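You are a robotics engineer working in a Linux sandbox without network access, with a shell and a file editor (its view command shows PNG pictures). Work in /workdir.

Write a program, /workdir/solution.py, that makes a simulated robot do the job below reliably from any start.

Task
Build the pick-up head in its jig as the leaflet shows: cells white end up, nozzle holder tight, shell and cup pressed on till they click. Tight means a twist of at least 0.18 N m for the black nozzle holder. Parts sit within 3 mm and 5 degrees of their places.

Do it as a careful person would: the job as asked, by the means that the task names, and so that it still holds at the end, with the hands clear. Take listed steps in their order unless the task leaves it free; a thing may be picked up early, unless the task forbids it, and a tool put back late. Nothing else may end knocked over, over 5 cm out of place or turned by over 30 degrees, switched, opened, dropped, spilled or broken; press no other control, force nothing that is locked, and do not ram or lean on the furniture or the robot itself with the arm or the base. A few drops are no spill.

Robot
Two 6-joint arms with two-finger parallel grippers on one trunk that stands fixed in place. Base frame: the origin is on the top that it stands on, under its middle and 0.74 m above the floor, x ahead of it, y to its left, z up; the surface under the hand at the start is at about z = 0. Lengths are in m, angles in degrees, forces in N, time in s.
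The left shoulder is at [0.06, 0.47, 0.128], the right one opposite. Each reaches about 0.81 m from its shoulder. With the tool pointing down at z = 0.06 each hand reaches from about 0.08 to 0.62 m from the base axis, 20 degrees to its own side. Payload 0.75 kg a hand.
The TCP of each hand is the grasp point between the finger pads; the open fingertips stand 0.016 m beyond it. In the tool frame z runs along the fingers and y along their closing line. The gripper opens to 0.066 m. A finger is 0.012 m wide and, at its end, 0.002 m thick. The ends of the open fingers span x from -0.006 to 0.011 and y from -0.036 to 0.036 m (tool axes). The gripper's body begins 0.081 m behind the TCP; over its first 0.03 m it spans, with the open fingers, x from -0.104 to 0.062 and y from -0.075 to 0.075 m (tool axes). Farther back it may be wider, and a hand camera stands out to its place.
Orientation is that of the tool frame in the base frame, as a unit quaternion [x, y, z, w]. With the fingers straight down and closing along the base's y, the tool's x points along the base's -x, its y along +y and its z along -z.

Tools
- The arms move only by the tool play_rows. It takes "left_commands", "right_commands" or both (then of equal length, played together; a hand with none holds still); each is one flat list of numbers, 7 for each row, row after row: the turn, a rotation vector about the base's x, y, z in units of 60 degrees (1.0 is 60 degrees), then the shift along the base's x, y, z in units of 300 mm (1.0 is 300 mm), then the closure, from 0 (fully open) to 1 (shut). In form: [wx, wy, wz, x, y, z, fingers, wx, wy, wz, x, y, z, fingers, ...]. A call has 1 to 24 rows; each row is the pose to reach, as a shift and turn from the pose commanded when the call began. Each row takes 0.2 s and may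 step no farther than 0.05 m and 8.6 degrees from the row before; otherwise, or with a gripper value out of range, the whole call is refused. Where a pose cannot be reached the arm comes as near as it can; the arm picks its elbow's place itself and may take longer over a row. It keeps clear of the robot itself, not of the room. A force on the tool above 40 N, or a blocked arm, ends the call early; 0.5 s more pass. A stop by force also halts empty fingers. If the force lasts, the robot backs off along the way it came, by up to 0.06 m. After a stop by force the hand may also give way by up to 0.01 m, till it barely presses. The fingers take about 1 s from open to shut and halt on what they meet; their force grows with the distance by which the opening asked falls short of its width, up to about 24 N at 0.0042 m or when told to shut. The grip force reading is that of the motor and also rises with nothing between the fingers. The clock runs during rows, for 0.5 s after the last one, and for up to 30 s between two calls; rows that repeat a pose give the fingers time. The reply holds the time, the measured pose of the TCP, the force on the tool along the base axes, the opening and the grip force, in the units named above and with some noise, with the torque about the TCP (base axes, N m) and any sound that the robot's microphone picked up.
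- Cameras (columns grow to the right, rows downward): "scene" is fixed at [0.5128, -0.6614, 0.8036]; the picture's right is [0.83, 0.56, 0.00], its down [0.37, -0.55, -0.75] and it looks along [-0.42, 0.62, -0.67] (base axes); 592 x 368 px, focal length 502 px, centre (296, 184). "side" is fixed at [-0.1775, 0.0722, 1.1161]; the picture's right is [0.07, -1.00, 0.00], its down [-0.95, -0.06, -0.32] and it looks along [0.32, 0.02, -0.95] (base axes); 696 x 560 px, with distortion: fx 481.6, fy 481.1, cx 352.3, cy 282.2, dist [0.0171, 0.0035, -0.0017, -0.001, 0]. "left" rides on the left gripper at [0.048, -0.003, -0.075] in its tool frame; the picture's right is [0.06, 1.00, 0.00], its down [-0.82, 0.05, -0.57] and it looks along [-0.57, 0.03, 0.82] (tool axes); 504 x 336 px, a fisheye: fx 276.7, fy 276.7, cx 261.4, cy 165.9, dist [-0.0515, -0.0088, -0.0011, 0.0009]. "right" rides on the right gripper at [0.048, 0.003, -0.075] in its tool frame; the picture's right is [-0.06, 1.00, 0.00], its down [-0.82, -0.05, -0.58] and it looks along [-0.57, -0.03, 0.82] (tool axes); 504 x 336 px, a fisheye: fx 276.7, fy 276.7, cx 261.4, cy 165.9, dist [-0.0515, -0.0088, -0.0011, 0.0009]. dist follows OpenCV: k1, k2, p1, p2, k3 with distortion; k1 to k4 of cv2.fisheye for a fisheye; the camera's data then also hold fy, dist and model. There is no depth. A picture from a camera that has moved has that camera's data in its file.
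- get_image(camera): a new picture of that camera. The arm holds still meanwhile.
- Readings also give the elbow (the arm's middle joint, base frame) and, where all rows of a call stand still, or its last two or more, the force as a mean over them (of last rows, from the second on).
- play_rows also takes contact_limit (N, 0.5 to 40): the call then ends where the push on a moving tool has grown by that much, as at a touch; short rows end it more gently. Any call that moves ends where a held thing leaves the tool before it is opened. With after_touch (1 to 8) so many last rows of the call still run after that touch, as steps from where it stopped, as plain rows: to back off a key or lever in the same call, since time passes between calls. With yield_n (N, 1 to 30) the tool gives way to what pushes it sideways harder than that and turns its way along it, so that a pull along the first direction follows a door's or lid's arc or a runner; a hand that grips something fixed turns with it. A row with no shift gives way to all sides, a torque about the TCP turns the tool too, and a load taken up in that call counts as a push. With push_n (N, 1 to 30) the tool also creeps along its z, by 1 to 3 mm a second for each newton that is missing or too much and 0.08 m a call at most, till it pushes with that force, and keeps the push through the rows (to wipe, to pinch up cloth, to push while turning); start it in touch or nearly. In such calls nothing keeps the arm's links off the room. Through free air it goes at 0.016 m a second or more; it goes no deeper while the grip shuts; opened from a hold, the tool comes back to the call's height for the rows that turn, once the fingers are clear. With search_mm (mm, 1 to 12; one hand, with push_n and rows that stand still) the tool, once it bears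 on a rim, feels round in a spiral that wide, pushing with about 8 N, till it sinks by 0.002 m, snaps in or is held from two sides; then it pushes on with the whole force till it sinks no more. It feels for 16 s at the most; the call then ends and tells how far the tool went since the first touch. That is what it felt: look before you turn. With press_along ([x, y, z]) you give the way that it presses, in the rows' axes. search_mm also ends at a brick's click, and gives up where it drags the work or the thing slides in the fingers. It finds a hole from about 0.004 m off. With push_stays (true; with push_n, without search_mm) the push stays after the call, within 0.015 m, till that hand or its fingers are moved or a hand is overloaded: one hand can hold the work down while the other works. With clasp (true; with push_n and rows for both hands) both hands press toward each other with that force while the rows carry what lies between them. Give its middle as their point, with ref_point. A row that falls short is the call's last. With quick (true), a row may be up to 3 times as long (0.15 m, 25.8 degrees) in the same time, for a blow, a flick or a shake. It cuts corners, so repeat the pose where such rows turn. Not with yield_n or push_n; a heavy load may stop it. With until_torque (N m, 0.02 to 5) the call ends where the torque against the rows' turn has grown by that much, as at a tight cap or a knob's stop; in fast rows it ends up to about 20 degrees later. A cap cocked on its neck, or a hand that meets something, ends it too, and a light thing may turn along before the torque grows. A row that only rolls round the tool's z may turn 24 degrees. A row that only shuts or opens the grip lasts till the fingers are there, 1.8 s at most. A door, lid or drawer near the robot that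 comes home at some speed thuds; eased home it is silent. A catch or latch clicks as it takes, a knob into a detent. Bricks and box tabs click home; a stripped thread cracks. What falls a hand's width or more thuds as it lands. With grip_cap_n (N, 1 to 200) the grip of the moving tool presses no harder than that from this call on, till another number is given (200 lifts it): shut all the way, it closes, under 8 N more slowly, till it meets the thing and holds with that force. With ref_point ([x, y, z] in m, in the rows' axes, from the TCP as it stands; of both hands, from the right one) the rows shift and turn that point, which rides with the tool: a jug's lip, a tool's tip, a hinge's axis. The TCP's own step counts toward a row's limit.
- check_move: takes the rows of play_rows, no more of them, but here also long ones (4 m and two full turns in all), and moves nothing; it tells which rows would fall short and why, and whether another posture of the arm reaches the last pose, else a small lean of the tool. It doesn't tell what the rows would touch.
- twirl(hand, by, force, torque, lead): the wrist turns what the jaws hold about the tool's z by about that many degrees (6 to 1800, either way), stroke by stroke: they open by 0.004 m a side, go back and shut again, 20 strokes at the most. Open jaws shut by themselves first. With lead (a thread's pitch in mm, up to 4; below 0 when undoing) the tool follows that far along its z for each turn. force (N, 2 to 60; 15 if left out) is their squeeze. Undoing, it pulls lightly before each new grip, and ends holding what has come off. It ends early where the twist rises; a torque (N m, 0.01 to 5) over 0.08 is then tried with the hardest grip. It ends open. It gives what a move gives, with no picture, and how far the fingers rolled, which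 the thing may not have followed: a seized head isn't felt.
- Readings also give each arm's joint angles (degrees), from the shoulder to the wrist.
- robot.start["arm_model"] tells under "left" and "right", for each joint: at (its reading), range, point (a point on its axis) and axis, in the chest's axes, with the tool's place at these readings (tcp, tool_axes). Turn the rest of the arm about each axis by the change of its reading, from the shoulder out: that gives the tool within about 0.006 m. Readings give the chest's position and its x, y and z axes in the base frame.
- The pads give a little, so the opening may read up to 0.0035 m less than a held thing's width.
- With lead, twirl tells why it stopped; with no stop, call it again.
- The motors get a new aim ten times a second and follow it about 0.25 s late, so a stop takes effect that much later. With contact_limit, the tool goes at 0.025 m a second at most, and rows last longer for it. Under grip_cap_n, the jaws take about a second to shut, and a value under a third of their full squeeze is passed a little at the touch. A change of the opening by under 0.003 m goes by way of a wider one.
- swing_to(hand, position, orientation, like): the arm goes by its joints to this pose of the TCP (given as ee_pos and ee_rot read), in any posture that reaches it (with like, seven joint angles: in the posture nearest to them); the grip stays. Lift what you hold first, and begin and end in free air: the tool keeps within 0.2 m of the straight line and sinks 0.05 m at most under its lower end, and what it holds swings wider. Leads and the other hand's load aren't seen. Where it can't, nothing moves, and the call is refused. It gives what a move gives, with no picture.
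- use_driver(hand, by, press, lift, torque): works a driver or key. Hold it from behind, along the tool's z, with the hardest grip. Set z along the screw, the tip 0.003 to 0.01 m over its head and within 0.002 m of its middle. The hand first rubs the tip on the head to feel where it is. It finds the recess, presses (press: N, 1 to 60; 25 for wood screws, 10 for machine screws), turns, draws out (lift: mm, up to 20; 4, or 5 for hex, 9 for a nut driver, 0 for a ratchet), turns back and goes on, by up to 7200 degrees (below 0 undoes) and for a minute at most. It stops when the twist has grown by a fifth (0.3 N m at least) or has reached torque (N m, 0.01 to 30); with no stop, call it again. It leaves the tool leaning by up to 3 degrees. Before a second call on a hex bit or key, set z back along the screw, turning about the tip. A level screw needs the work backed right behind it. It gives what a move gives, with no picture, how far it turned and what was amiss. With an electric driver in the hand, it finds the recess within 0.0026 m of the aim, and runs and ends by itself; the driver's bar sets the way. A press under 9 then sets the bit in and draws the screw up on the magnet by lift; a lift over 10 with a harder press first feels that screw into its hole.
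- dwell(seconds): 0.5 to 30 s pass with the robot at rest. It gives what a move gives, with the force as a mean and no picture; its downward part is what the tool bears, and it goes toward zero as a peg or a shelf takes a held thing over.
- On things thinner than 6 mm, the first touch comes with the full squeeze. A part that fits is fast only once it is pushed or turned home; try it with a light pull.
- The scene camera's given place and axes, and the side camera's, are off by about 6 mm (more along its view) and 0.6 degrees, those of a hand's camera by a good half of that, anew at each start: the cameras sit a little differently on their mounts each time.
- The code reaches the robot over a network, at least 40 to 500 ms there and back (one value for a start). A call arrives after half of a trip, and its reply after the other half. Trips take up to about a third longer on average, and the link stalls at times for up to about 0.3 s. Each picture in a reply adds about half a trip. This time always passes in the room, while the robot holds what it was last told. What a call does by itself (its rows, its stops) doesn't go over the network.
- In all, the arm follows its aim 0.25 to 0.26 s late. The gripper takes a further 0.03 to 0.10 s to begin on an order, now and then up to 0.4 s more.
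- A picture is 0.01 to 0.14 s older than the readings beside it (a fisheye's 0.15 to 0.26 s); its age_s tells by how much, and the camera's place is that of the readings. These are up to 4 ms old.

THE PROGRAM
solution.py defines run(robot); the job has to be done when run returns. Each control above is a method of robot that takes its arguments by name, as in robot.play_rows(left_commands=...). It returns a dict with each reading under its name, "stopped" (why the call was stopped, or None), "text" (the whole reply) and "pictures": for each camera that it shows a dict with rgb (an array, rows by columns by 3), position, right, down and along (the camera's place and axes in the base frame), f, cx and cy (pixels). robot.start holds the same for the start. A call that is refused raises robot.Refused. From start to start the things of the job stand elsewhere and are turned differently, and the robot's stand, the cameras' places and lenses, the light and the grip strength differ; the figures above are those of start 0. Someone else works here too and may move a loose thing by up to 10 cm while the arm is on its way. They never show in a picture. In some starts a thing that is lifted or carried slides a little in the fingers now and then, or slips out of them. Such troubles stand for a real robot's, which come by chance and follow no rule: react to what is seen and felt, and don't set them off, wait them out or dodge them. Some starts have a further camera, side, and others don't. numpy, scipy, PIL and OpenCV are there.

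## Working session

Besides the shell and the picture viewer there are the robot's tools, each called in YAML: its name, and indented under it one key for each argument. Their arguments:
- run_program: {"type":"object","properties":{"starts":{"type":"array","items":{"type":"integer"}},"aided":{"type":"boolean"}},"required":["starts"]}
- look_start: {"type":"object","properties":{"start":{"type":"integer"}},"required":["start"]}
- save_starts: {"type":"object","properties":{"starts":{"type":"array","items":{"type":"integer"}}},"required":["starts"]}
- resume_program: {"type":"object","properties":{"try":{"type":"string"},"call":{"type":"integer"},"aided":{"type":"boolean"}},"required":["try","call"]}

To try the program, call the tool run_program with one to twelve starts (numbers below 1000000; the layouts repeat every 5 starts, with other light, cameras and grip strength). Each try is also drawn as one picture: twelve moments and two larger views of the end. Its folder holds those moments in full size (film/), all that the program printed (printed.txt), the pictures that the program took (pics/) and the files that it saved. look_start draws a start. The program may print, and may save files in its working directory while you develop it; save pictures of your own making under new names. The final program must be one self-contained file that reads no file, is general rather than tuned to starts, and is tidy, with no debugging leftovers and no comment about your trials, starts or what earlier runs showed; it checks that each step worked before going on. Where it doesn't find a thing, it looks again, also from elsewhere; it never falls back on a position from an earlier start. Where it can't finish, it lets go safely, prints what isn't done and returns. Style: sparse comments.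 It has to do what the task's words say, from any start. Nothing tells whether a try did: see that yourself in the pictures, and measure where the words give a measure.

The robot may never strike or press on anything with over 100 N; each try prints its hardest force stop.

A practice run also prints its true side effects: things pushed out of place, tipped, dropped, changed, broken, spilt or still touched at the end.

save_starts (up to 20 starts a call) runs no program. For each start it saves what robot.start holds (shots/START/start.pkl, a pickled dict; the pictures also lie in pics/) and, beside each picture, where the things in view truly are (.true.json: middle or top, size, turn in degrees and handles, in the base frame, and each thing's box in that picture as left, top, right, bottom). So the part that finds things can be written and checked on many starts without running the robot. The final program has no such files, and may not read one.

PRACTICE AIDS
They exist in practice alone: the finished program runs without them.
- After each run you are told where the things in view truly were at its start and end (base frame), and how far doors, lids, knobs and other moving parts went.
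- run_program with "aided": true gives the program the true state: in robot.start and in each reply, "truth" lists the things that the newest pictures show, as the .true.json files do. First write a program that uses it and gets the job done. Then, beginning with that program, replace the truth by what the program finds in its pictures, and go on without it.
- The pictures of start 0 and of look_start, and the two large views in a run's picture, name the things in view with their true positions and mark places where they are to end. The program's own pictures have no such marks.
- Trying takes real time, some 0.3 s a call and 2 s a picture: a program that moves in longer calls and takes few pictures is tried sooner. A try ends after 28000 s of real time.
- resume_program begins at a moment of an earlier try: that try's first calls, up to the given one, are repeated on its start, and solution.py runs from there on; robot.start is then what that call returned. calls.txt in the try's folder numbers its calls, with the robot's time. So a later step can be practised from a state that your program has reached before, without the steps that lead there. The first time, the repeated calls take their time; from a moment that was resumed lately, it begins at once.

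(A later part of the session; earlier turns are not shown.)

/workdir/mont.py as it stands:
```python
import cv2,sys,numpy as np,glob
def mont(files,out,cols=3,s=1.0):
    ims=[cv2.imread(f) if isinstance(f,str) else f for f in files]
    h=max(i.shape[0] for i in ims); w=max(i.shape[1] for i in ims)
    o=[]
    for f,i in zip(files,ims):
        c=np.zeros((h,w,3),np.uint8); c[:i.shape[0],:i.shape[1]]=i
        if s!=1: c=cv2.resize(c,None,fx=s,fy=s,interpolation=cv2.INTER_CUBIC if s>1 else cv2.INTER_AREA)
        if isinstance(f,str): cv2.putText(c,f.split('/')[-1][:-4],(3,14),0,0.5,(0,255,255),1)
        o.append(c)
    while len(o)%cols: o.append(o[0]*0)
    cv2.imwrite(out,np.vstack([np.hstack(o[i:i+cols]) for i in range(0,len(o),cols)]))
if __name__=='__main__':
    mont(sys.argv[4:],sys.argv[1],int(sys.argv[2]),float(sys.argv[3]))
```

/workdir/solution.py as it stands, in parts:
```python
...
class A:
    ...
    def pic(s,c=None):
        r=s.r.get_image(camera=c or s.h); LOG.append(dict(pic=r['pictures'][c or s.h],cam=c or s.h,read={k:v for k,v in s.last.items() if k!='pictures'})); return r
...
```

run_program:
  starts: [0,5]

```text
start 0: the program ran to its end; ended at 119 s after 131 calls; force stops 0; side effects: none; picture: runs/004_start0/film.png
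truly, at the start (base frame, m): purple cell middle [0.015, 0.256, 0.029], turned 103.0 degrees; purple cell middle [0.026, 0.212, 0.029], turned 103.0 degrees; small air pump middle [0.036, 0.168, 0.03], turned 103.0 degrees; yellow filter middle [0.046, 0.124, 0.016], turned 103.0 degrees; green seal ring middle [0.171, -0.023, 0.015], turned 82.0 degrees; white shell middle [0.164, 0.212, 0.035], turned -95.0 degrees; black nozzle holder middle [0.117, -0.131, 0.026], turned 128.0 degrees; red suction cup middle [0.211, -0.146, 0.009], turned 115.0 degrees; leaflet middle [0.439, -0.53, 0.133], turned -90.0 degrees; white sample box right lid wing middle [0.201, -0.499, 0.002], turned to 0.0 degrees (shut 90.0, open 0.0); white sample box right back ear middle [0.212, -0.6, 0.002], turned to 0.0 degrees (shut 90.0, open 0.0); white sample box right side middle [0.212, -0.702, 0.002], turned to -0.0 degrees (shut 90.0, open 0.0); white sample box lid middle [0.1, -0.502, 0.002], turned to -0.0 degrees (shut 90.0, open 0.0); white sample box lid flap middle [0.1, -0.41, 0.002], turned to 0.0 degrees (shut 90.0, open 0.0); white sample box back wall middle [0.1, -0.599, 0.002], turned to -0.0 degrees (shut 90.0, open 0.0); grey end plate middle [0.14, 0.09, 0.018], turned -90.0 degrees
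truly, at the end (base frame, m): purple cell middle [0.015, 0.256, 0.029], turned 103.0 degrees; purple cell middle [0.026, 0.212, 0.029], turned 103.0 degrees; small air pump middle [0.036, 0.168, 0.03], turned 103.0 degrees; yellow filter middle [0.046, 0.124, 0.016], turned 103.0 degrees; green seal ring middle [0.171, -0.023, 0.015], turned 82.0 degrees; white shell middle [0.164, 0.212, 0.035], turned -95.0 degrees; black nozzle holder middle [0.117, -0.131, 0.026], turned 128.0 degrees; red suction cup middle [0.211, -0.146, 0.009], turned 115.0 degrees; grey end plate middle [0.14, 0.09, 0.018], turned -90.0 degrees; seal rest middle [0.171, -0.023, 0.008], turned -98.0 degrees; leaflet middle [0.439, -0.53, 0.133], turned -90.0 degrees; parts block middle [0.031, 0.19, 0.007], turned -77.0 degrees; white sample box right lid wing middle [0.201, -0.499, 0.002], turned to 0.0 degrees (shut 90.0, open 0.0); white sample box right back ear middle [0.212, -0.6, 0.002], turned to 0.0 degrees (shut 90.0, open 0.0); leaflet middle [0.425, -0.046, 0.133], turned -83.0 degrees; white sample box right side middle [0.212, -0.702, 0.002], turned to -0.0 degrees (shut 90.0, open 0.0)
truly, parts that move: white sample box right lid wing turns from 90 (shut) to 0 (open) degrees: 0 at the start, 0 to 0 on the way, 0 at the end; white sample box right back ear turns from 90 (shut) to 0 (open) degrees: 0 at the start, 0 to 0 on the way, 0 at the end; white sample box right side turns from 90 (shut) to 0 (open) degrees: -0 at the start, -0 to -0 on the way, -0 at the end; white sample box lid turns from 90 (shut) to 0 (open) degrees: -0 at the start, -0 to -0 on the way, -0 at the end; white sample box lid flap turns from 90 (shut) to 0 (open) degrees: 0 at the start, 0 to 0 on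 the way, 0 at the end; white sample box back wall turns from 90 (shut) to 0 (open) degrees: -0 at the start, -0 to -0 on the way, -0 at the end
 [-0.1  4.4 -1.9] [ 0.1  0.1 -0.1] None [-0.5, 5.6, -0.4] [78.0, 12.2, 0.0, 105.8, 0.0, 62.2, 17.9] 
go [0.14  0.086 0.07 ] err [ 0.2  4.7 -3.2] [ 0.3 -0.  -0.1] None [-1.2, 5.4, -0.5] [78.0, 12.6, 0.0, 105.4, 0.0, 62.2, 17.9] 
go [0.14  0.084 0.07 ] err [ 0.3  4.8 -1.8] [ 0.1  0.1 -0.1] None [-1.7, 5.0, 0.2] [78.1, 12.8, 0.0, 104.9, 0.0, 62.5, 18.0] 
go [0.14  0.082 0.07 ] err [ 0.1  4.8 -1.7] [ 0.1 -0.1 -0. ] None [-0.5, 5.0, -1.3] [78.2, 13.1, 0.0, 104.4, 0.0, 62.7, 18.1] 
go [0.14  0.086 0.07 ] err [-0.1  1.6 -2.4] [ 0.3 -0.  -0. ] None [0.9, -3.9, 1.5] [78.2, 13.1, 0.0, 104.6, 0.0, 62.6, 18.1] 
go [0.14 0.09 0.07] err [-0.9  2.2 -6.7] [ 0.9  0.2 -0. ] None [0.9, -7.4, -0.3] [78.2, 13.1, 0.0, 105.6, 0.0, 62.2, 18.1] 
go [0.14  0.09  0.072] err [-0.9  2.4 -8.6] [ 0.9  0.2 -0.1] None [1.5, -6.3, -0.6] [78.2, 13.0, 0.0, 105.6, 0.0, 62.2, 18.0] 
go [0.14  0.09  0.074] err [-1.1  2.9 -8.2] [ 0.7  0.1 -0.1] None [1.1, -4.7, -2.3] [78.2, 12.6, 0.0, 105.7, 0.0, 62.5, 18.0] 
go [0.14  0.09  0.076] err [-1.3  4.1 -9.8] [ 1.   0.2 -0.1] None [0.1, -2.8, -3.6] [78.2, 12.6, 0.0, 105.7, 0.0, 62.9, 18.0] 
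go [0.14  0.09  0.078] err [ -1.7   5.3 -10.4] [ 1.2  0.2 -0.1] None [0.7, -0.8, -3.7] [78.2, 12.4, 0.0, 105.6, 0.0, 63.3, 18.0] 
go [0.14  0.09  0.076] err [-1.9  5.1 -8.1] [ 1.1  0.1 -0. ] None [0.8, -3.6, -2.5] [78.2, 12.3, 0.0, 105.6, 0.0, 63.3, 18.1] 
go [0.14  0.09  0.074] err [-1.4  4.3 -5.6] [ 0.9  0.2 -0. ] None [0.8, -1.5, -0.9] [78.2, 12.3, 0.0, 105.6, 0.0, 63.1, 18.1] 
go [0.14  0.09  0.072] err [-1.3  3.4 -3.5] [ 0.7  0.1 -0. ] None [0.9, -1.0, -1.1] [78.2, 12.3, 0.0, 105.6, 0.0, 62.9, 18.1] 
go [0.14 0.09 0.07] err [-0.7  1.8 -1.4] [ 0.3 -0.  -0. ] None [0.1, -2.0, 0.7] [78.2, 12.3, 0.0, 105.6, 0.0, 62.3, 18.1] 
go [0.14  0.09  0.068] err [-0.6  1.4  0.2] [ 0.  0. -0.] None [0.2, -2.6, 2.1] [78.2, 12.3, 0.0, 105.7, 0.0, 62.1, 18.1] 
go [0.14  0.09  0.066] err [-0.2  0.2  1.9] [-0.3 -0.1 -0. ] None [-0.1, -2.3, 2.2] [78.2, 12.3, 0.0, 105.8, 0.0, 61.7, 18.1] 
go [0.14  0.09  0.064] err [-0.5  0.9  1. ] [-0.3 -0.1 -0.1] None [0.5, -0.9, 2.5] [78.1, 12.4, 0.0, 106.2, 0.0, 61.1, 18.0] 
go [0.14  0.09  0.062] err [-0.1  0.8  1.3] [-0.3 -0.1 -0.1] None [0.7, -1.3, 2.5] [78.1, 12.6, 0.0, 106.2, 0.0, 60.8, 18.0] 
go [0.14  0.09  0.066] err [-0.6  1.8 -2.8] [ 0.   0.  -0.1] None [0.0, -0.5, -0.2] [78.1, 12.6, 0.0, 106.3, 0.0, 61.2, 18.0] 
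go [0.14 0.09 0.07] err [-1.1  4.2 -6.8] [ 0.6  0.2 -0.1] None [-0.1, -0.2, -3.2] [78.2, 12.6, 0.0, 106.3, 0.0, 61.8, 18.0]

start 5: the program ran to its end; ended at 120 s after 131 calls; force stops 0; side effects: none; picture: runs/004_start5/film.png
truly, at the start (base frame, m): purple cell middle [0.015, 0.256, 0.029], turned 103.0 degrees; purple cell middle [0.026, 0.212, 0.029], turned 103.0 degrees; small air pump middle [0.036, 0.168, 0.03], turned 103.0 degrees; yellow filter middle [0.046, 0.124, 0.016], turned 103.0 degrees; green seal ring middle [0.171, -0.023, 0.015], turned 82.0 degrees; white shell middle [0.164, 0.212, 0.035], turned -95.0 degrees; black nozzle holder middle [0.117, -0.131, 0.026], turned 128.0 degrees; red suction cup middle [0.211, -0.146, 0.009], turned 115.0 degrees; leaflet middle [0.439, -0.53, 0.133], turned -90.0 degrees; white sample box right lid wing middle [0.201, -0.499, 0.002], turned to 0.0 degrees (shut 90.0, open 0.0); white sample box right back ear middle [0.212, -0.6, 0.002], turned to 0.0 degrees (shut 90.0, open 0.0); white sample box right side middle [0.212, -0.702, 0.002], turned to -0.0 degrees (shut 90.0, open 0.0); white sample box lid middle [0.1, -0.502, 0.002], turned to -0.0 degrees (shut 90.0, open 0.0); white sample box back wall middle [0.1, -0.599, 0.002], turned to -0.0 degrees (shut 90.0, open 0.0); white sample box middle [0.1, -0.702, 0.002], turned 0.0 degrees; white sample box right front ear middle [0.212, -0.804, 0.002], turned to -0.0 degrees (shut 90.0, open 0.0)
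truly, at the end (base frame, m): purple cell middle [0.015, 0.256, 0.029], turned 103.0 degrees; purple cell middle [0.026, 0.212, 0.029], turned 103.0 degrees; small air pump middle [0.036, 0.168, 0.03], turned 103.0 degrees; yellow filter middle [0.046, 0.124, 0.016], turned 103.0 degrees; green seal ring middle [0.171, -0.023, 0.015], turned 82.0 degrees; white shell middle [0.164, 0.212, 0.035], turned -95.0 degrees; black nozzle holder middle [0.117, -0.131, 0.026], turned 128.0 degrees; red suction cup middle [0.211, -0.146, 0.009], turned 115.0 degrees; grey end plate middle [0.14, 0.09, 0.018], turned -90.0 degrees; seal rest middle [0.171, -0.023, 0.008], turned -98.0 degrees; leaflet middle [0.439, -0.53, 0.133], turned -90.0 degrees; parts block middle [0.031, 0.19, 0.007], turned -77.0 degrees; white sample box right lid wing middle [0.201, -0.499, 0.002], turned to 0.0 degrees (shut 90.0, open 0.0); white sample box right back ear middle [0.212, -0.6, 0.002], turned to 0.0 degrees (shut 90.0, open 0.0); leaflet middle [0.425, -0.046, 0.133], turned -83.0 degrees; white sample box right side middle [0.212, -0.702, 0.002], turned to -0.0 degrees (shut 90.0, open 0.0)
truly, parts that move: white sample box right lid wing turns from 90 (shut) to 0 (open) degrees: 0 at the start, 0 to 0 on the way, 0 at the end; white sample box right back ear turns from 90 (shut) to 0 (open) degrees: 0 at the start, 0 to 0 on the way, 0 at the end; white sample box right side turns from 90 (shut) to 0 (open) degrees: -0 at the start, -0 to -0 on the way, -0 at the end; white sample box lid turns from 90 (shut) to 0 (open) degrees: -0 at the start, -0 to -0 on the way, -0 at the end; white sample box back wall turns from 90 (shut) to 0 (open) degrees: -0 at the start, -0 to -0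 on the way, -0 at the end; white sample box right front ear turns from 90 (shut) to 0 (open) degrees: -0 at the start, -0 to -0 on the way, -0 at the end
1.7] [ 0.4 -0.2 -0. ] None [-1.0, 5.4, 0.0] [78.2, 12.1, 0.0, 105.9, -0.3, 62.3, 18.3] 
go [0.14  0.086 0.07 ] err [ 0.4  5.5 -2.7] [ 0.4 -0.2 -0. ] None [-0.2, 5.5, -0.7] [78.2, 12.5, 0.0, 105.5, -0.3, 62.3, 18.3] 
go [0.14  0.084 0.07 ] err [ 0.2  5.  -2.3] [ 0.4 -0.2 -0. ] None [-1.0, 6.3, -1.1] [78.3, 12.9, 0.0, 104.8, -0.3, 62.6, 18.4] 
go [0.14  0.082 0.07 ] err [ 0.4  5.1 -2.1] [ 0.4 -0.2 -0. ] None [-0.3, 4.9, -0.5] [78.3, 13.2, 0.0, 104.4, -0.3, 62.8, 18.4] 
go [0.14  0.086 0.07 ] err [ 0.4  1.1 -2.1] [ 0.4 -0.2 -0. ] None [1.0, -3.5, 0.2] [78.3, 13.2, 0.0, 104.4, -0.3, 62.8, 18.4] 
go [0.14 0.09 0.07] err [-0.7  1.6 -6.1] [ 1.  -0.1 -0. ] None [1.5, -5.6, -0.4] [78.3, 13.2, 0.0, 105.3, -0.3, 62.6, 18.4] 
go [0.14  0.09  0.072] err [-0.5  1.6 -7.1] [ 1.  -0.2 -0. ] None [0.2, -4.7, -2.1] [78.3, 13.0, 0.0, 105.3, -0.3, 62.6, 18.4] 
go [0.14  0.09  0.074] err [-0.4  2.3 -8.5] [ 1.  -0.2 -0. ] None [0.3, -4.2, -2.2] [78.3, 12.9, 0.0, 105.3, -0.3, 62.8, 18.4] 
go [0.14  0.09  0.076] err [-0.7  3.5 -8.3] [ 1.  -0.1 -0. ] None [-0.1, -2.0, -3.2] [78.3, 12.6, 0.0, 105.3, -0.3, 63.1, 18.4] 
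go [0.14  0.09  0.078] err [-0.9  4.3 -9.1] [ 1.2 -0.  -0. ] None [0.1, -1.8, -2.3] [78.3, 12.4, 0.0, 105.3, -0.3, 63.5, 18.4] 
go [0.14  0.09  0.076] err [-0.8  4.  -6.8] [ 1.  -0.1 -0. ] None [1.8, -2.8, -1.0] [78.3, 12.4, 0.0, 105.3, -0.3, 63.5, 18.4] 
go [0.14  0.09  0.074] err [-0.6  3.  -4.9] [ 0.8 -0.2 -0. ] None [0.3, -3.8, 0.5] [78.3, 12.4, 0.0, 105.3, -0.3, 63.1, 18.4] 
go [0.14  0.09  0.072] err [-0.5  2.  -2.9] [ 0.4 -0.2 -0. ] None [0.5, -2.4, -0.1] [78.3, 12.4, 0.0, 105.3, -0.3, 62.8, 18.4] 
go [0.14 0.09 0.07] err [-0.3  1.2 -1.2] [ 0.3 -0.3 -0. ] None [0.4, -2.9, 1.2] [78.3, 12.3, 0.0, 105.4, -0.3, 62.4, 18.4] 
go [0.14  0.09  0.068] err [-0.2  1.3 -0.2] [ 0.1 -0.3 -0. ] None [1.1, -2.7, 2.2] [78.3, 12.3, 0.0, 105.6, -0.4, 62.1, 18.4] 
go [0.14  0.09  0.066] err [-0.1  1.3  0.7] [-0.1 -0.4 -0. ] None [-0.1, -0.5, 1.8] [78.3, 12.4, 0.0, 105.9, -0.4, 61.7, 18.4] 
go [0.14  0.09  0.064] err [0.  0.9 2.2] [-0.2 -0.4 -0. ] None [-0.1, -1.1, 1.3] [78.2, 12.4, 0.0, 106.0, -0.4, 61.4, 18.4] 
go [0.14  0.09  0.062] err [0.  0.9 1.5] [-0.2 -0.3 -0. ] None [0.2, -1.2, 2.6] [78.2, 12.6, 0.0, 106.1, -0.4, 61.0, 18.4] 
go [0.14  0.09  0.066] err [-0.3  2.2 -2.7] [ 0.2 -0.3 -0. ] None [0.5, 0.9, -0.2] [78.2, 12.7, 0.0, 106.2, -0.4, 61.4, 18.4] 
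go [0.14 0.09 0.07] err [-0.9  4.6 -6.6] [ 0.9 -0.1 -0. ] None [-0.1, 2.2, -1.4] [78.3, 12.7, 0.0, 106.1, -0.4, 62.1, 18.4]
```

```bash
cd /workdir; cat runs/004_start0/printed.txt | cut -c1-150 | head -70; python3 mont.py v/a.png 5 0.7 $(ls runs/004_start0/pics/*left.png | head -36 | tail -35)
```

```text
go [0.22 0.2  0.25] err [-2.   4.1 -1.8] [ 0.3  0.2 -0. ] None [-3.5, 4.0, -2.6] [59.3, -9.1, 0.0, 96.4, 0.0, 93.1, 29.2] 
go [0.1116 0.0862 0.097 ] err [ 0.4  4.5 -3.8] [ 0.5 -0.   0.3] None [-0.6, 5.4, -0.3] [82.2, 9.8, 0.0, 103.9, -0.1, 66.8, 25.2] 
go [0.1271 0.1193 0.1307] err [ 2.6 -2.9 -6.9] [ 0.7 -0.1  0.1] None [1.7, -6.1, 0.3] [75.6, 0.4, 0.0, 110.3, 6.6, 64.4, 21.5] 
go [0.1452 0.0824 0.0734] err [ 1.7  5.4 -3.7] [0.3 0.3 0. ] None [-1.8, 4.7, -0.2] [77.1, 13.2, 0.0, 104.0, 0.2, 63.2, 24.2] 
go [0.1267 0.0883 0.1   ] err [ -0.5   4.7 -12.8] [ 1.5  0.3 -0. ] None [0.0, -0.5, -4.0] [81.1, 11.4, 0.0, 102.9, -2.3, 68.1, 22.7] 
go [0.147  0.1297 0.1084] err [ 1.1  0.3 -5.2] [ 0.8 -0.  -0. ] None [1.3, -6.4, -0.5] [75.6, 3.7, 0.0, 110.0, -0.2, 67.0, 18.0] 
go [0.1142 0.1085 0.1388] err [ 0.4  4.9 -1.7] [ 0.3  0.1 -0.1] None [-1.0, 4.0, -1.7] [79.2, 3.7, 0.0, 103.2, 3.9, 74.7, 21.0] 
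go [0.1146 0.1093 0.1589] err [ 1.   3.  -8.8] [ 1.4  0.1 -0.3] None [0.3, 0.8, -3.2] [81.2, 3.3, 0.0, 101.1, -0.1, 77.1, 50.6] 
go [0.1048 0.1045 0.1294] err [-0.5  4.9 -2.4] [ 0.1 -0.7  0.1] None [-0.7, 6.2, -1.5] [80.9, 8.2, 0.0, 99.6, 3.9, 79.2, 46.6] 
go [0.1149 0.1085 0.1533] err [ 0.8  0.2 -6.7] [ 0.9 -0.2  0.5] None [1.5, -7.1, 1.5] [81.4, 3.7, 0.0, 101.2, -0.3, 76.0, 43.6] 
go [0.1094 0.1018 0.1036] err [2.  1.4 3.6] [-0.2 -0.6  0.2] None [-0.2, -1.8, 2.2] [76.7, 7.2, 0.0, 105.2, 10.6, 69.5, 33.6] 
go [0.111  0.1011 0.0899] err [1.2 0.8 3.2] [-0.4 -0.5 -0. ] None [1.0, -1.3, 1.9] [82.2, 7.4, 0.0, 107.2, -0.4, 65.0, 50.4] 
go [0.1443 0.0913 0.09  ] err [-2.4  4.2 -2.8] [ 0.2 -0.3 -0.3] None [-1.7, 5.7, -1.0] [79.7, 13.8, 0.0, 99.7, -4.0, 72.7, 54.3] 
go [0.0873 0.0881 0.1655] err [ -0.2   3.6 -10.9] [ 1.9 -0.6 -0.2] None [0.3, -0.7, -3.1] [86.3, 6.6, 0.0, 96.0, -0.7, 79.5, 85.0] 
go [0.0868 0.0911 0.1649] err [-0.6  3.6 -1.7] [ 0.8 -0.9 -0.4] None [-0.8, 5.4, -1.6] [85.0, 7.7, 0.0, 93.0, 1.9, 84.4, 94.3] 
go [0.1067 0.1085 0.1434] err [-1.8 -1.  -4.7] [ 1.5 -0.5  0.3] None [0.7, -7.0, 0.5] [83.3, 4.4, 0.0, 101.9, -0.6, 75.1, 82.0] 
go [0.1077 0.0671 0.1627] err [ 2.   3.5 -1.7] [ 0.5 -0.5 -0.1] None [-0.1, 6.0, -2.1] [85.9, 14.5, 0.0, 84.3, -6.0, 89.1, 90.5] 
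go [0.1024 0.1095 0.1673] err [-0.7 -0.5 -3.4] [ 1.3 -1.   0.3] None [1.3, -6.4, 1.3] [84.0, 2.7, 0.0, 99.1, -1.1, 79.4, 77.3] 
go [0.1121 0.0845 0.1502] err [-0.5  3.8 -1.7] [ 0.7 -0.6 -0. ] None [-1.3, 7.0, -2.1] [81.5, 11.9, 0.0, 90.3, 1.6, 86.0, 76.2] 
go [0.1512 0.1122 0.1432] err [ 1.   0.5 -5.6] [0.8 0.7 0. ] None [2.3, -5.8, -0.6] [75.3, 4.8, 0.0, 101.6, 0.4, 74.6, -24.1] 
go [0.1474 0.1494 0.1458] err [ 0.2  2.  -3.9] [0.5 0.4 0. ] None [0.8, -5.4, 1.2] [69.9, -2.2, 0.0, 109.7, 8.1, 74.0, -31.9] 
go [0.1601 0.119  0.113 ] err [-1.4  6.8 -1.5] [ 0.4  1.  -0.2] None [-2.0, 4.3, -0.7] [73.5, 4.3, 0.0, 107.6, 0.8, 68.8, -20.1] 
go [0.1335 0.1242 0.1588] err [ 0.3  3.3 -8.1] [1.5 0.9 0.1] None [-0.4, 0.1, -3.0] [78.2, 1.9, 0.0, 102.6, -0.6, 78.2, -16.9] 
go [0.128  0.1193 0.126 ] err [1.  0.5 2.8] [-0.2 -0.  -0.3] None [0.6, -0.2, 3.0] [78.9, 2.5, 0.0, 106.3, 0.0, 71.1, -5.3] 
go [0.1321 0.1449 0.1659] err [-1.6 -2.5 -2.4] [0.3 0.1 0.1] None [2.0, -5.7, 0.6] [74.2, -4.2, 0.0, 107.6, 6.4, 75.2, -14.6] 
go [0.1484 0.1458 0.161 ] err [-0.1  3.6 -2.1] [0.5 0.9 0.3] None [-1.4, 4.3, -1.9] [74.2, -2.9, 0.0, 106.8, 0.7, 77.0, -47.6] 
go [0.1367 0.0782 0.071 ] err [ 0.4  5.6 -4.3] [0.7 0.7 0.1] None [-1.0, 6.1, 0.5] [81.7, 16.6, 0.0, 100.0, -6.3, 68.8, -29.0] 
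go [0.1587 0.083  0.0827] err [ 1.1  1.7 -7. ] [ 1.4  0.8 -0.1] None [1.6, -6.5, -0.5] [75.3, 14.4, 0.0, 101.0, 0.3, 66.2, -36.1] 
go [0.174  0.1262 0.1189] err [ 2.4 -2.4 -5.1] [0.5 0.9 0.2] None [1.3, -5.9, -1.1] [76.0, 6.0, 0.0, 105.3, -9.0, 70.6, -41.7] 
go [0.1454 0.138  0.1211] err [-0.1 -0.9 -3.4] [ 1.3  0.6 -0.1] None [1.5, -6.9, 0.8] [75.5, 1.8, 0.0, 109.5, 0.2, 70.1, -37.1] 
go [0.1817 0.1359 0.158 ] err [-2.1  1.5 -7.3] [1.6 1.  0.1] None [-1.0, -0.3, -4.2] [69.1, -1.8, 0.0, 107.2, 2.1, 70.6, -58.0] 
go [0.1152 0.1106 0.0947] err [-0.2  2.4 -0.4] [ 0.3 -0.3 -0.1] None [-1.0, 2.8, 0.7] [81.4, 5.8, 0.0, 109.1, -0.3, 65.3, 28.6] 
go [0.1467 0.1149 0.1096] err [-1.9  2.7 -2. ] [0.1 0.1 0.1] None [-2.6, 4.5, -1.4] [75.9, 10.3, 0.0, 100.7, 1.0, 77.7, 9.0] 
go [0.1545 0.101  0.0789] err [-0.9  1.5 -0.5] [0.2 0.4 0. ] None [0.9, -4.0, 0.5] [75.5, 10.3, 0.0, 106.3, 0.3, 63.8, 15.8] 
go [0.1123 0.1267 0.1678] err [ 3.2  3.6 -7.3] [ 1.3 -0.  -0.2] None [0.0, 0.0, -2.9] [78.3, -1.9, 0.0, 105.4, 4.3, 75.8, 22.6] 
go [0.1401 0.1028 0.1302] err [-1.8  5.5 -0. ] [0.4 0.3 0.3] None [-0.6, 5.5, -0.9] [77.7, 5.2, 0.0, 102.6, 0.2, 72.8, 19.3] 
go [0.1278 0.0837 0.0877] err [-0.6  3.1 -1.1] [ 0.1 -0.1 -0.2] None [-1.6, 6.2, -1.4] [77.4, 16.6, 0.0, 96.0, 5.4, 76.6, 20.2] 
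go [0.14 0.09 0.13] err [-0.3  2.  -6.2] [0.9 0.3 0.3] None [1.9, -6.7, 0.6] [78.1, 8.7, 0.0, 99.2, 0.1, 73.1, 18.2] 
go [0.14 0.09 0.07] err [0.4 2.  2. ] [-0.6 -0.1  0.3] None [0.3, -1.4, 3.3] [78.0, 11.6, 0.0, 105.9, 0.0, 62.1, 18.1] 
go [0.142 0.09  0.07 ] err [-1.2  2.3  1.1] [-0.3 -0.1 -0.1] None [-0.3, -1.2, 2.0] [77.9, 11.7, 0.0, 105.9, 0.0, 62.1, 17.8] 
go [0.144 0.09  0.07 ] err [-1.2  2.8  0.4] [-0.3 -0.1 -0. ] None [-0.8, 0.9, 1.2] [77.6, 11.8, 0.0, 105.9, 0.0, 62.1, 17.5] 
go [0.146 0.09  0.07 ] err [-1.9  3.2  0.3] [-0.3 -0.1 -0. ] None [-1.1, 1.1, 1.0] [77.4, 11.8, 0.0, 105.9, 0.0, 62.1, 17.3] 
go [0.148 0.09  0.07 ] err [-2.4  3.7 -0.6] [-0.1 -0.1 -0. ] None [-0.3, 2.4, 0.1] [77.2, 11.9, 0.0, 105.9, 0.0, 62.1, 17.1] 
go [0.146 0.09  0.07 ] err [-0.4  3.7 -0.7] [-0.1 -0.1 -0. ] None [0.1, -0.1, 1.7] [77.2, 12.0, 0.0, 105.9, 0.0, 62.1, 17.1] 
go [0.144 0.09  0.07 ] err [ 0.4  3.4 -0.8] [-0.1 -0.1 -0. ] None [0.3, -1.5, 0.6] [77.4, 12.0, 0.0, 105.9, 0.0, 62.1, 17.3] 
go [0.142 0.09  0.07 ] err [ 0.9  3.1 -1.1] [-0.1 -0.1 -0.1] None [0.6, -0.2, 1.0] [77.6, 12.0, 0.0, 105.9, 0.0, 62.1, 17.5] 
go [0.14 0.09 0.07] err [ 0.4  2.7 -1.3] [-0.1 -0.1 -0.1] None [-0.2, 0.1, 1.3] [78.0, 12.0, 0.0, 106.0, 0.0, 62.1, 17.8] 
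go [0.138 0.09  0.07 ] err [ 0.9  2.7 -1.3] [ 0.  0. -0.] None [0.1, 1.0, 0.1] [78.2, 12.0, 0.0, 106.0, 0.0, 62.1, 18.1] 
go [0.136 0.09  0.07 ] err [ 0.8  2.3 -1.3] [ 0.  0. -0.] None [0.7, -0.8, -0.4] [78.5, 12.0, 0.0, 106.0, 0.0, 62.1, 18.4] 
go [0.134 0.09  0.07 ] err [ 1.1  2.  -1.3] [ 0.  0. -0.] None [1.3, -2.4, 0.6] [78.7, 12.0, 0.0, 106.0, 0.0, 62.1, 18.7] 
go [0.132 0.09  0.07 ] err [ 1.5  2.1 -1.7] [ 0.  0. -0.] None [0.7, -2.4, 0.7] [79.0, 12.0, 0.0, 106.1, 0.0, 62.0, 18.9] 
go [0.136 0.09  0.07 ] err [-1.4  2.3 -1.4] [ 0.1  0.1 -0. ] None [0.2, -1.2, 0.8] [78.8, 12.0, 0.0, 106.1, 0.0, 62.1, 18.8] 
go [0.14 0.09 0.07] err [-1.5  3.1 -1.7] [ 0.1  0.1 -0. ] None [0.0, 1.8, 0.2] [78.2, 12.0, 0.0, 106.1, 0.0, 62.1, 18.2] 
go [0.14  0.092 0.07 ] err [-1.5  1.1 -1.8] [ 0.1  0.1 -0. ] None [0.8, -1.5, 0.5] [78.2, 12.0, 0.0, 106.1, 0.0, 62.1, 18.2] 
go [0.14  0.094 0.07 ] err [-1.5  0.7 -2.7] [ 0.3  0.1 -0.1] None [0.8, -4.3, 0.9] [78.2, 12.0, 0.0, 106.3, 0.0, 62.0, 18.0] 
go [0.14  0.096 0.07 ] err [-1.8  1.8 -5.5] [ 0.8  0.2 -0.1] None [1.3, -8.0, -0.9] [78.2, 11.9, 0.0, 107.0, 0.0, 61.8, 18.0] 
go [0.14  0.098 0.07 ] err [-2.1  1.5 -5. ] [ 0.8  0.2 -0.1] None [1.4, -6.2, -1.1] [78.1, 11.6, 0.0, 107.3, 0.0, 61.8, 18.0] 
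go [0.14  0.096 0.07 ] err [-1.8  3.6 -4.9] [ 0.8  0.2 -0.1] None [-0.7, 0.5, 0.0] [78.1, 11.6, 0.0, 107.3, 0.0, 61.8, 18.0] 
go [0.14  0.094 0.07 ] err [-1.4  5.5 -4.6] [ 0.6  0.2 -0.1] None [-1.4, 1.9, -1.3] [78.0, 11.6, 0.0, 107.3, 0.0, 61.8, 17.9] 
go [0.14  0.092 0.07 ] err [-0.9  4.8 -2.9] [ 0.3 -0.  -0.1] None [-1.6, 5.5, 0.3] [78.0, 11.6, 0.0, 106.9, 0.0, 61.8, 17.9] 
go [0.14 0.09 0.07] err [-0.6  4.8 -2.5] [ 0.1  0.1 -0.1] None [-1.6, 5.3, -1.0] [78.0, 11.8, 0.0, 106.5, 0.0, 61.8, 17.9] 
go [0.14  0.088 0.07 ] err [-0.1  4.4 -1.9] [ 0.1  0.1 -0.1] None [-0.5, 5.6, -0.4] [78.0, 12.2, 0.0, 105.8, 0.0, 62.2, 17.9] 
go [0.14  0.086 0.07 ] err [ 0.2  4.7 -3.2] [ 0.3 -0.  -0.1] None [-1.2, 5.4, -0.5] [78.0, 12.6, 0.0, 105.4, 0.0, 62.2, 17.9] 
go [0.14  0.084 0.07 ] err [ 0.3  4.8 -1.8] [ 0.1  0.1 -0.1] None [-1.7, 5.0, 0.2] [78.1, 12.8, 0.0, 104.9, 0.0, 62.5, 18.0] 
go [0.14  0.082 0.07 ] err [ 0.1  4.8 -1.7] [ 0.1 -0.1 -0. ] None [-0.5, 5.0, -1.3] [78.2, 13.1, 0.0, 104.4, 0.0, 62.7, 18.1] 
go [0.14  0.086 0.07 ] err [-0.1  1.6 -2.4] [ 0.3 -0.  -0. ] None [0.9, -3.9, 1.5] [78.2, 13.1, 0.0, 104.6, 0.0, 62.6, 18.1] 
go [0.14 0.09 0.07] err [-0.9  2.2 -6.7] [ 0.9  0.2 -0. ] None [0.9, -7.4, -0.3] [78.2, 13.1, 0.0, 105.6, 0.0, 62.2, 18.1] 
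go [0.14  0.09  0.072] err [-0.9  2.4 -8.6] [ 0.9  0.2 -0.1] None [1.5, -6.3, -0.6] [78.2, 13.0, 0.0, 105.6, 0.0, 62.2, 18.0] 
go [0.14  0.09  0.074] err [-1.1  2.9 -8.2] [ 0.7  0.1 -0.1] None [1.1, -4.7, -2.3] [78.2, 12.6, 0.0, 105.7, 0.0, 62.5, 18.0] 
go [0.14  0.09  0.076] err [-1.3  4.1 -9.8] [ 1.   0.2 -0.1] None [0.1, -2.8, -3.6] [78.2, 12.6, 0.0, 105.7, 0.0, 62.9, 18.0] 
```

View /workdir/v/a.png

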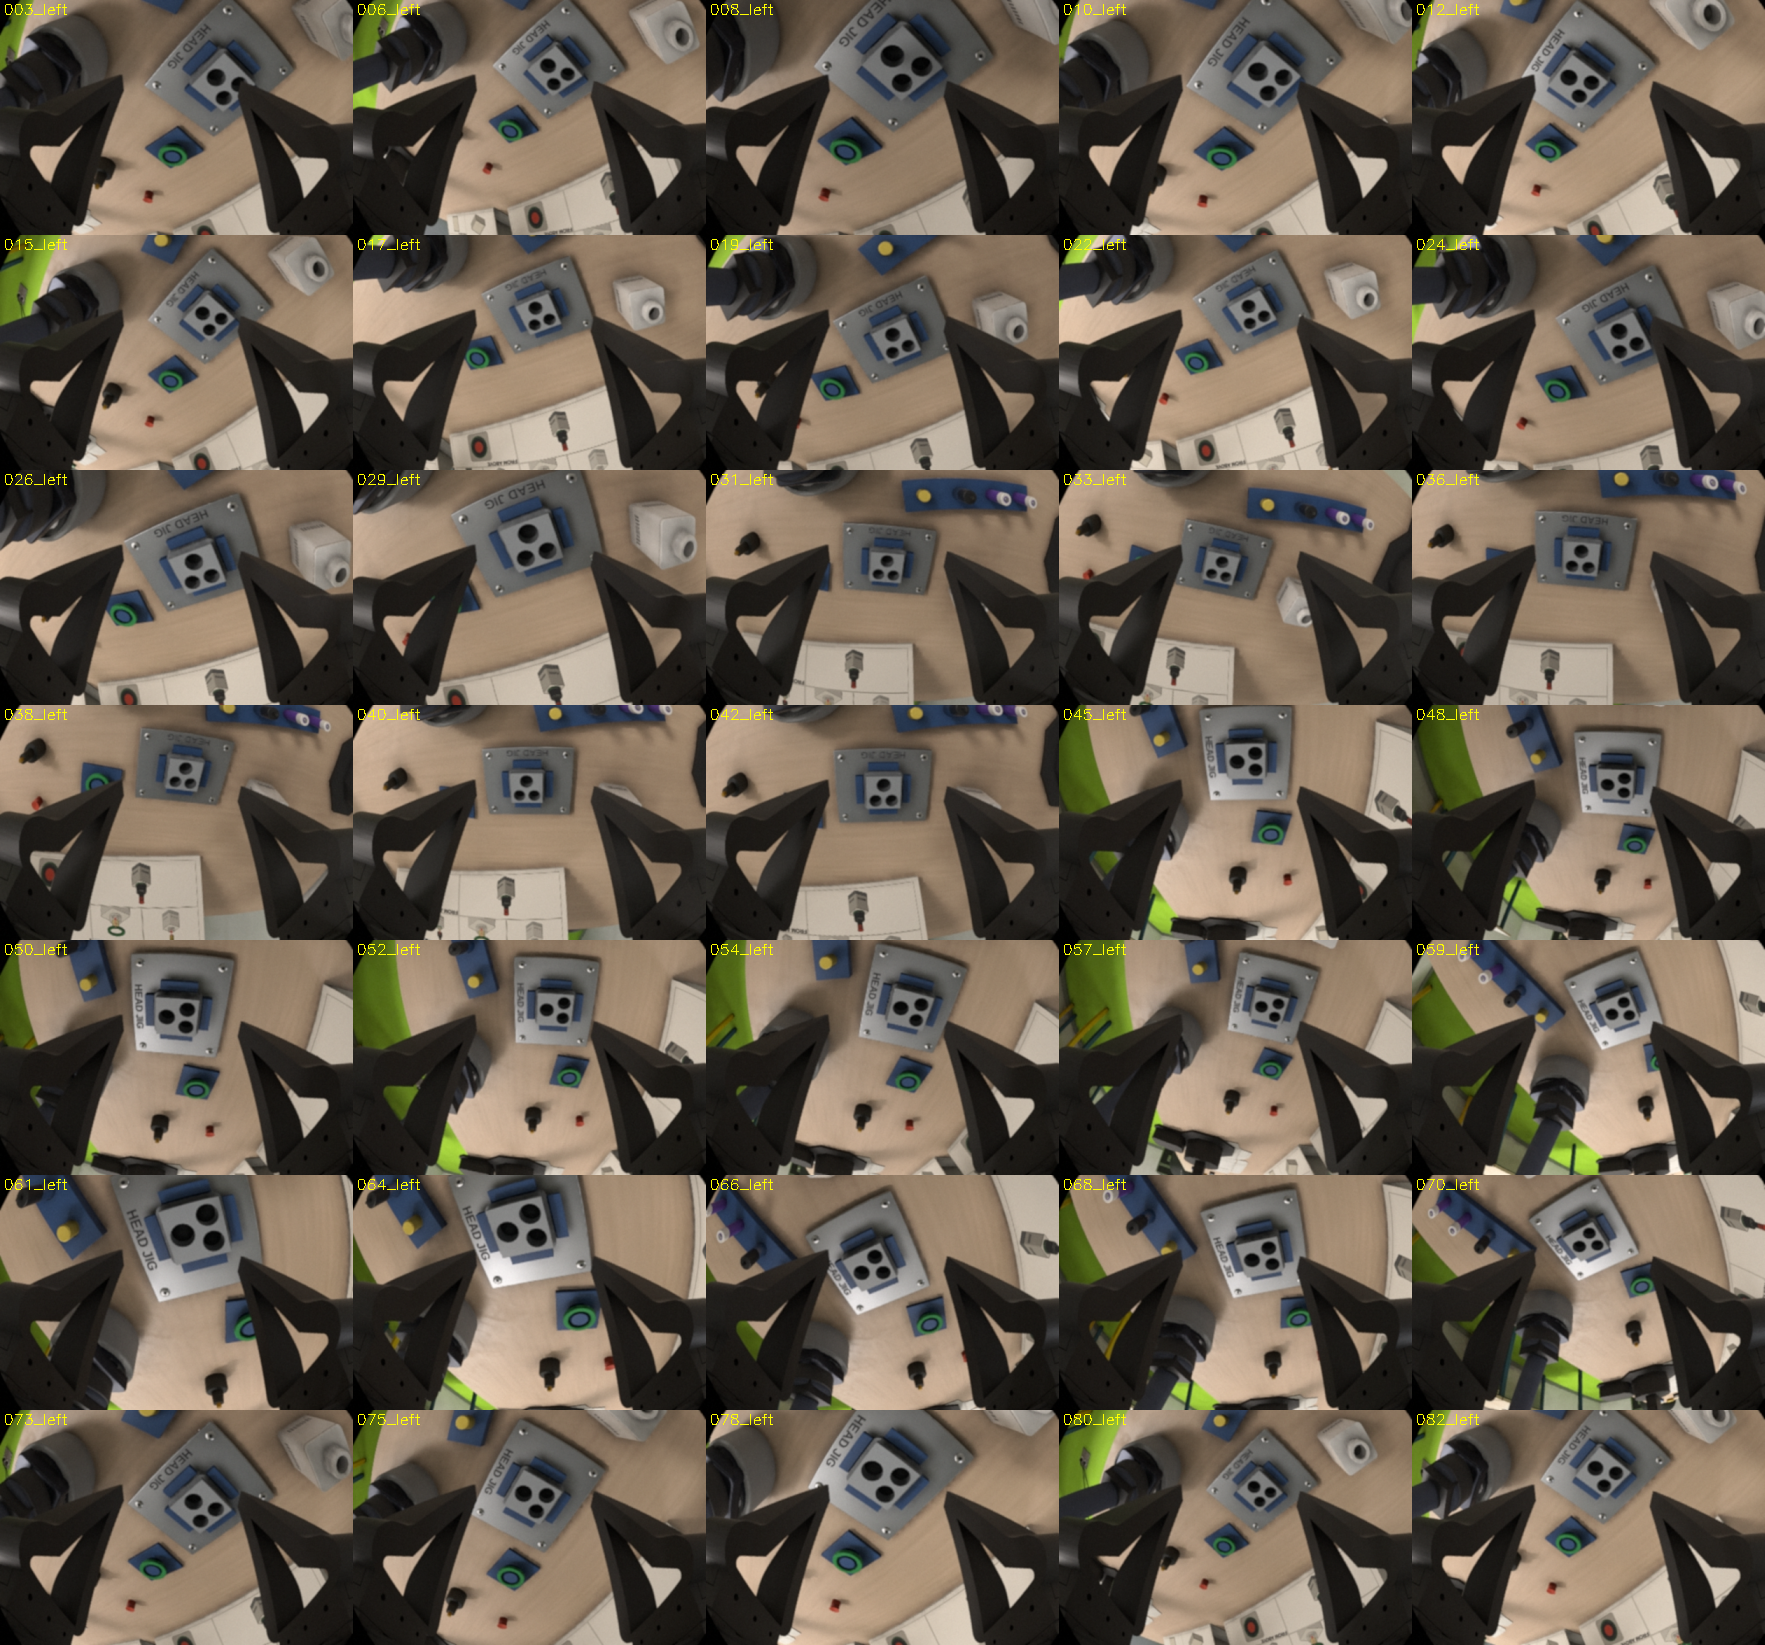

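```bash
cd /workdir; cat > cam.py <<'E'
import numpy as np, cv2
from scipy.spatial.transform import Rotation as Rot
class Cam:
    def __init__(s,pic):
        s.rgb=pic['rgb']; s.p=np.array(pic['position'],float)
        s.R=Rot.from_matrix(np.array([pic['right'],pic['down'],pic['along']],float).T).as_matrix()
        s.f=np.array([pic['f'],pic.get('fy',pic['f'])]); s.c=np.array([pic['cx'],pic['cy']])
        s.k=np.array(pic.get('dist',np.zeros(5)),float); s.fish=pic.get('model')=='fisheye'
    def projc(s,X):
        k=s.k
        if s.fish:
            r=np.hypot(X[...,0],X[...,1])+1e-12; t=np.arctan2(r,X[...,2]); t2=t*t
            d=t*(1+t2*(k[0]+t2*(k[1]+t2*(k[2]+t2*k[3]))))
            return X[...,:2]*(d/r)[...,None]*s.f+s.c
        z=np.maximum(X[...,2],1e-3); x=X[...,0]/z; y=X[...,1]/z; r2=x*x+y*y
        g=1+r2*(k[0]+r2*(k[1]+r2*k[4]))
        return np.stack([x*g+2*k[2]*x*y+k[3]*(r2+2*x*x),y*g+k[2]*(r2+2*y*y)+2*k[3]*x*y],-1)*s.f+s.c
    def proj(s,X): return s.projc((np.asarray(X,float)-s.p)@s.R)
    def rayc(s,uv):
        m=(np.asarray(uv,float)-s.c)/s.f; k=s.k
        if s.fish:
            d=np.linalg.norm(m,axis=-1)+1e-12; t=d.copy()
            for _ in range(8):
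                t2=t*t; t=d/(1+t2*(k[0]+t2*(k[1]+t2*(k[2]+t2*k[3]))))
            return np.concatenate([m*(np.sin(t)/d)[...,None],np.cos(t)[...,None]],-1)
        x=m.copy()
        for _ in range(5):
            X=np.concatenate([x,np.ones_like(x[...,:1])],-1); x=x+m-(s.projc(X)-s.c)/s.f
        X=np.concatenate([x,np.ones_like(x[...,:1])],-1); return X/np.linalg.norm(X,axis=-1,keepdims=True)
    def ray(s,uv): return s.rayc(uv)@s.R.T
    def hit(s,uv,z):
        r=s.ray(uv); return s.p+r*((z-s.p[2])/r[...,2])[...,None]
    def top(s,c,half,z,res=0.00025):
        g=np.arange(-half,half,res)
        X=np.stack(list(np.meshgrid(c[0]-g,c[1]-g,indexing='ij'))+[np.full((len(g),len(g)),z)],-1)
        uv=s.proj(X).astype(np.float32)
        return cv2.remap(s.rgb,uv[...,0],uv[...,1],cv2.INTER_CUBIC)
E
python3 -c "
from cam import *; import pickle
from mont import mont
L=pickle.load(open('runs/004_start0/log.pkl','rb'))
o=[]
for i,z in ((2,.008),(16,.008),(20,.008),(2,.027),(16,.027),(20,.027)):
    im=Cam(L[i]['pic']).top([.14,.09],.075,z)[:,:,::-1].copy()
    for k in range(0,600,40):
        cv2.line(im,(k,0),(k,8),(0,255,255)); cv2.line(im,(0,k),(8,k),(0,255,255))
    cv2.drawMarker(im,(300,300),(0,0,255)); o.append(im)
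mont(o,'v/a.png')
"
```

```text
(no output)
```

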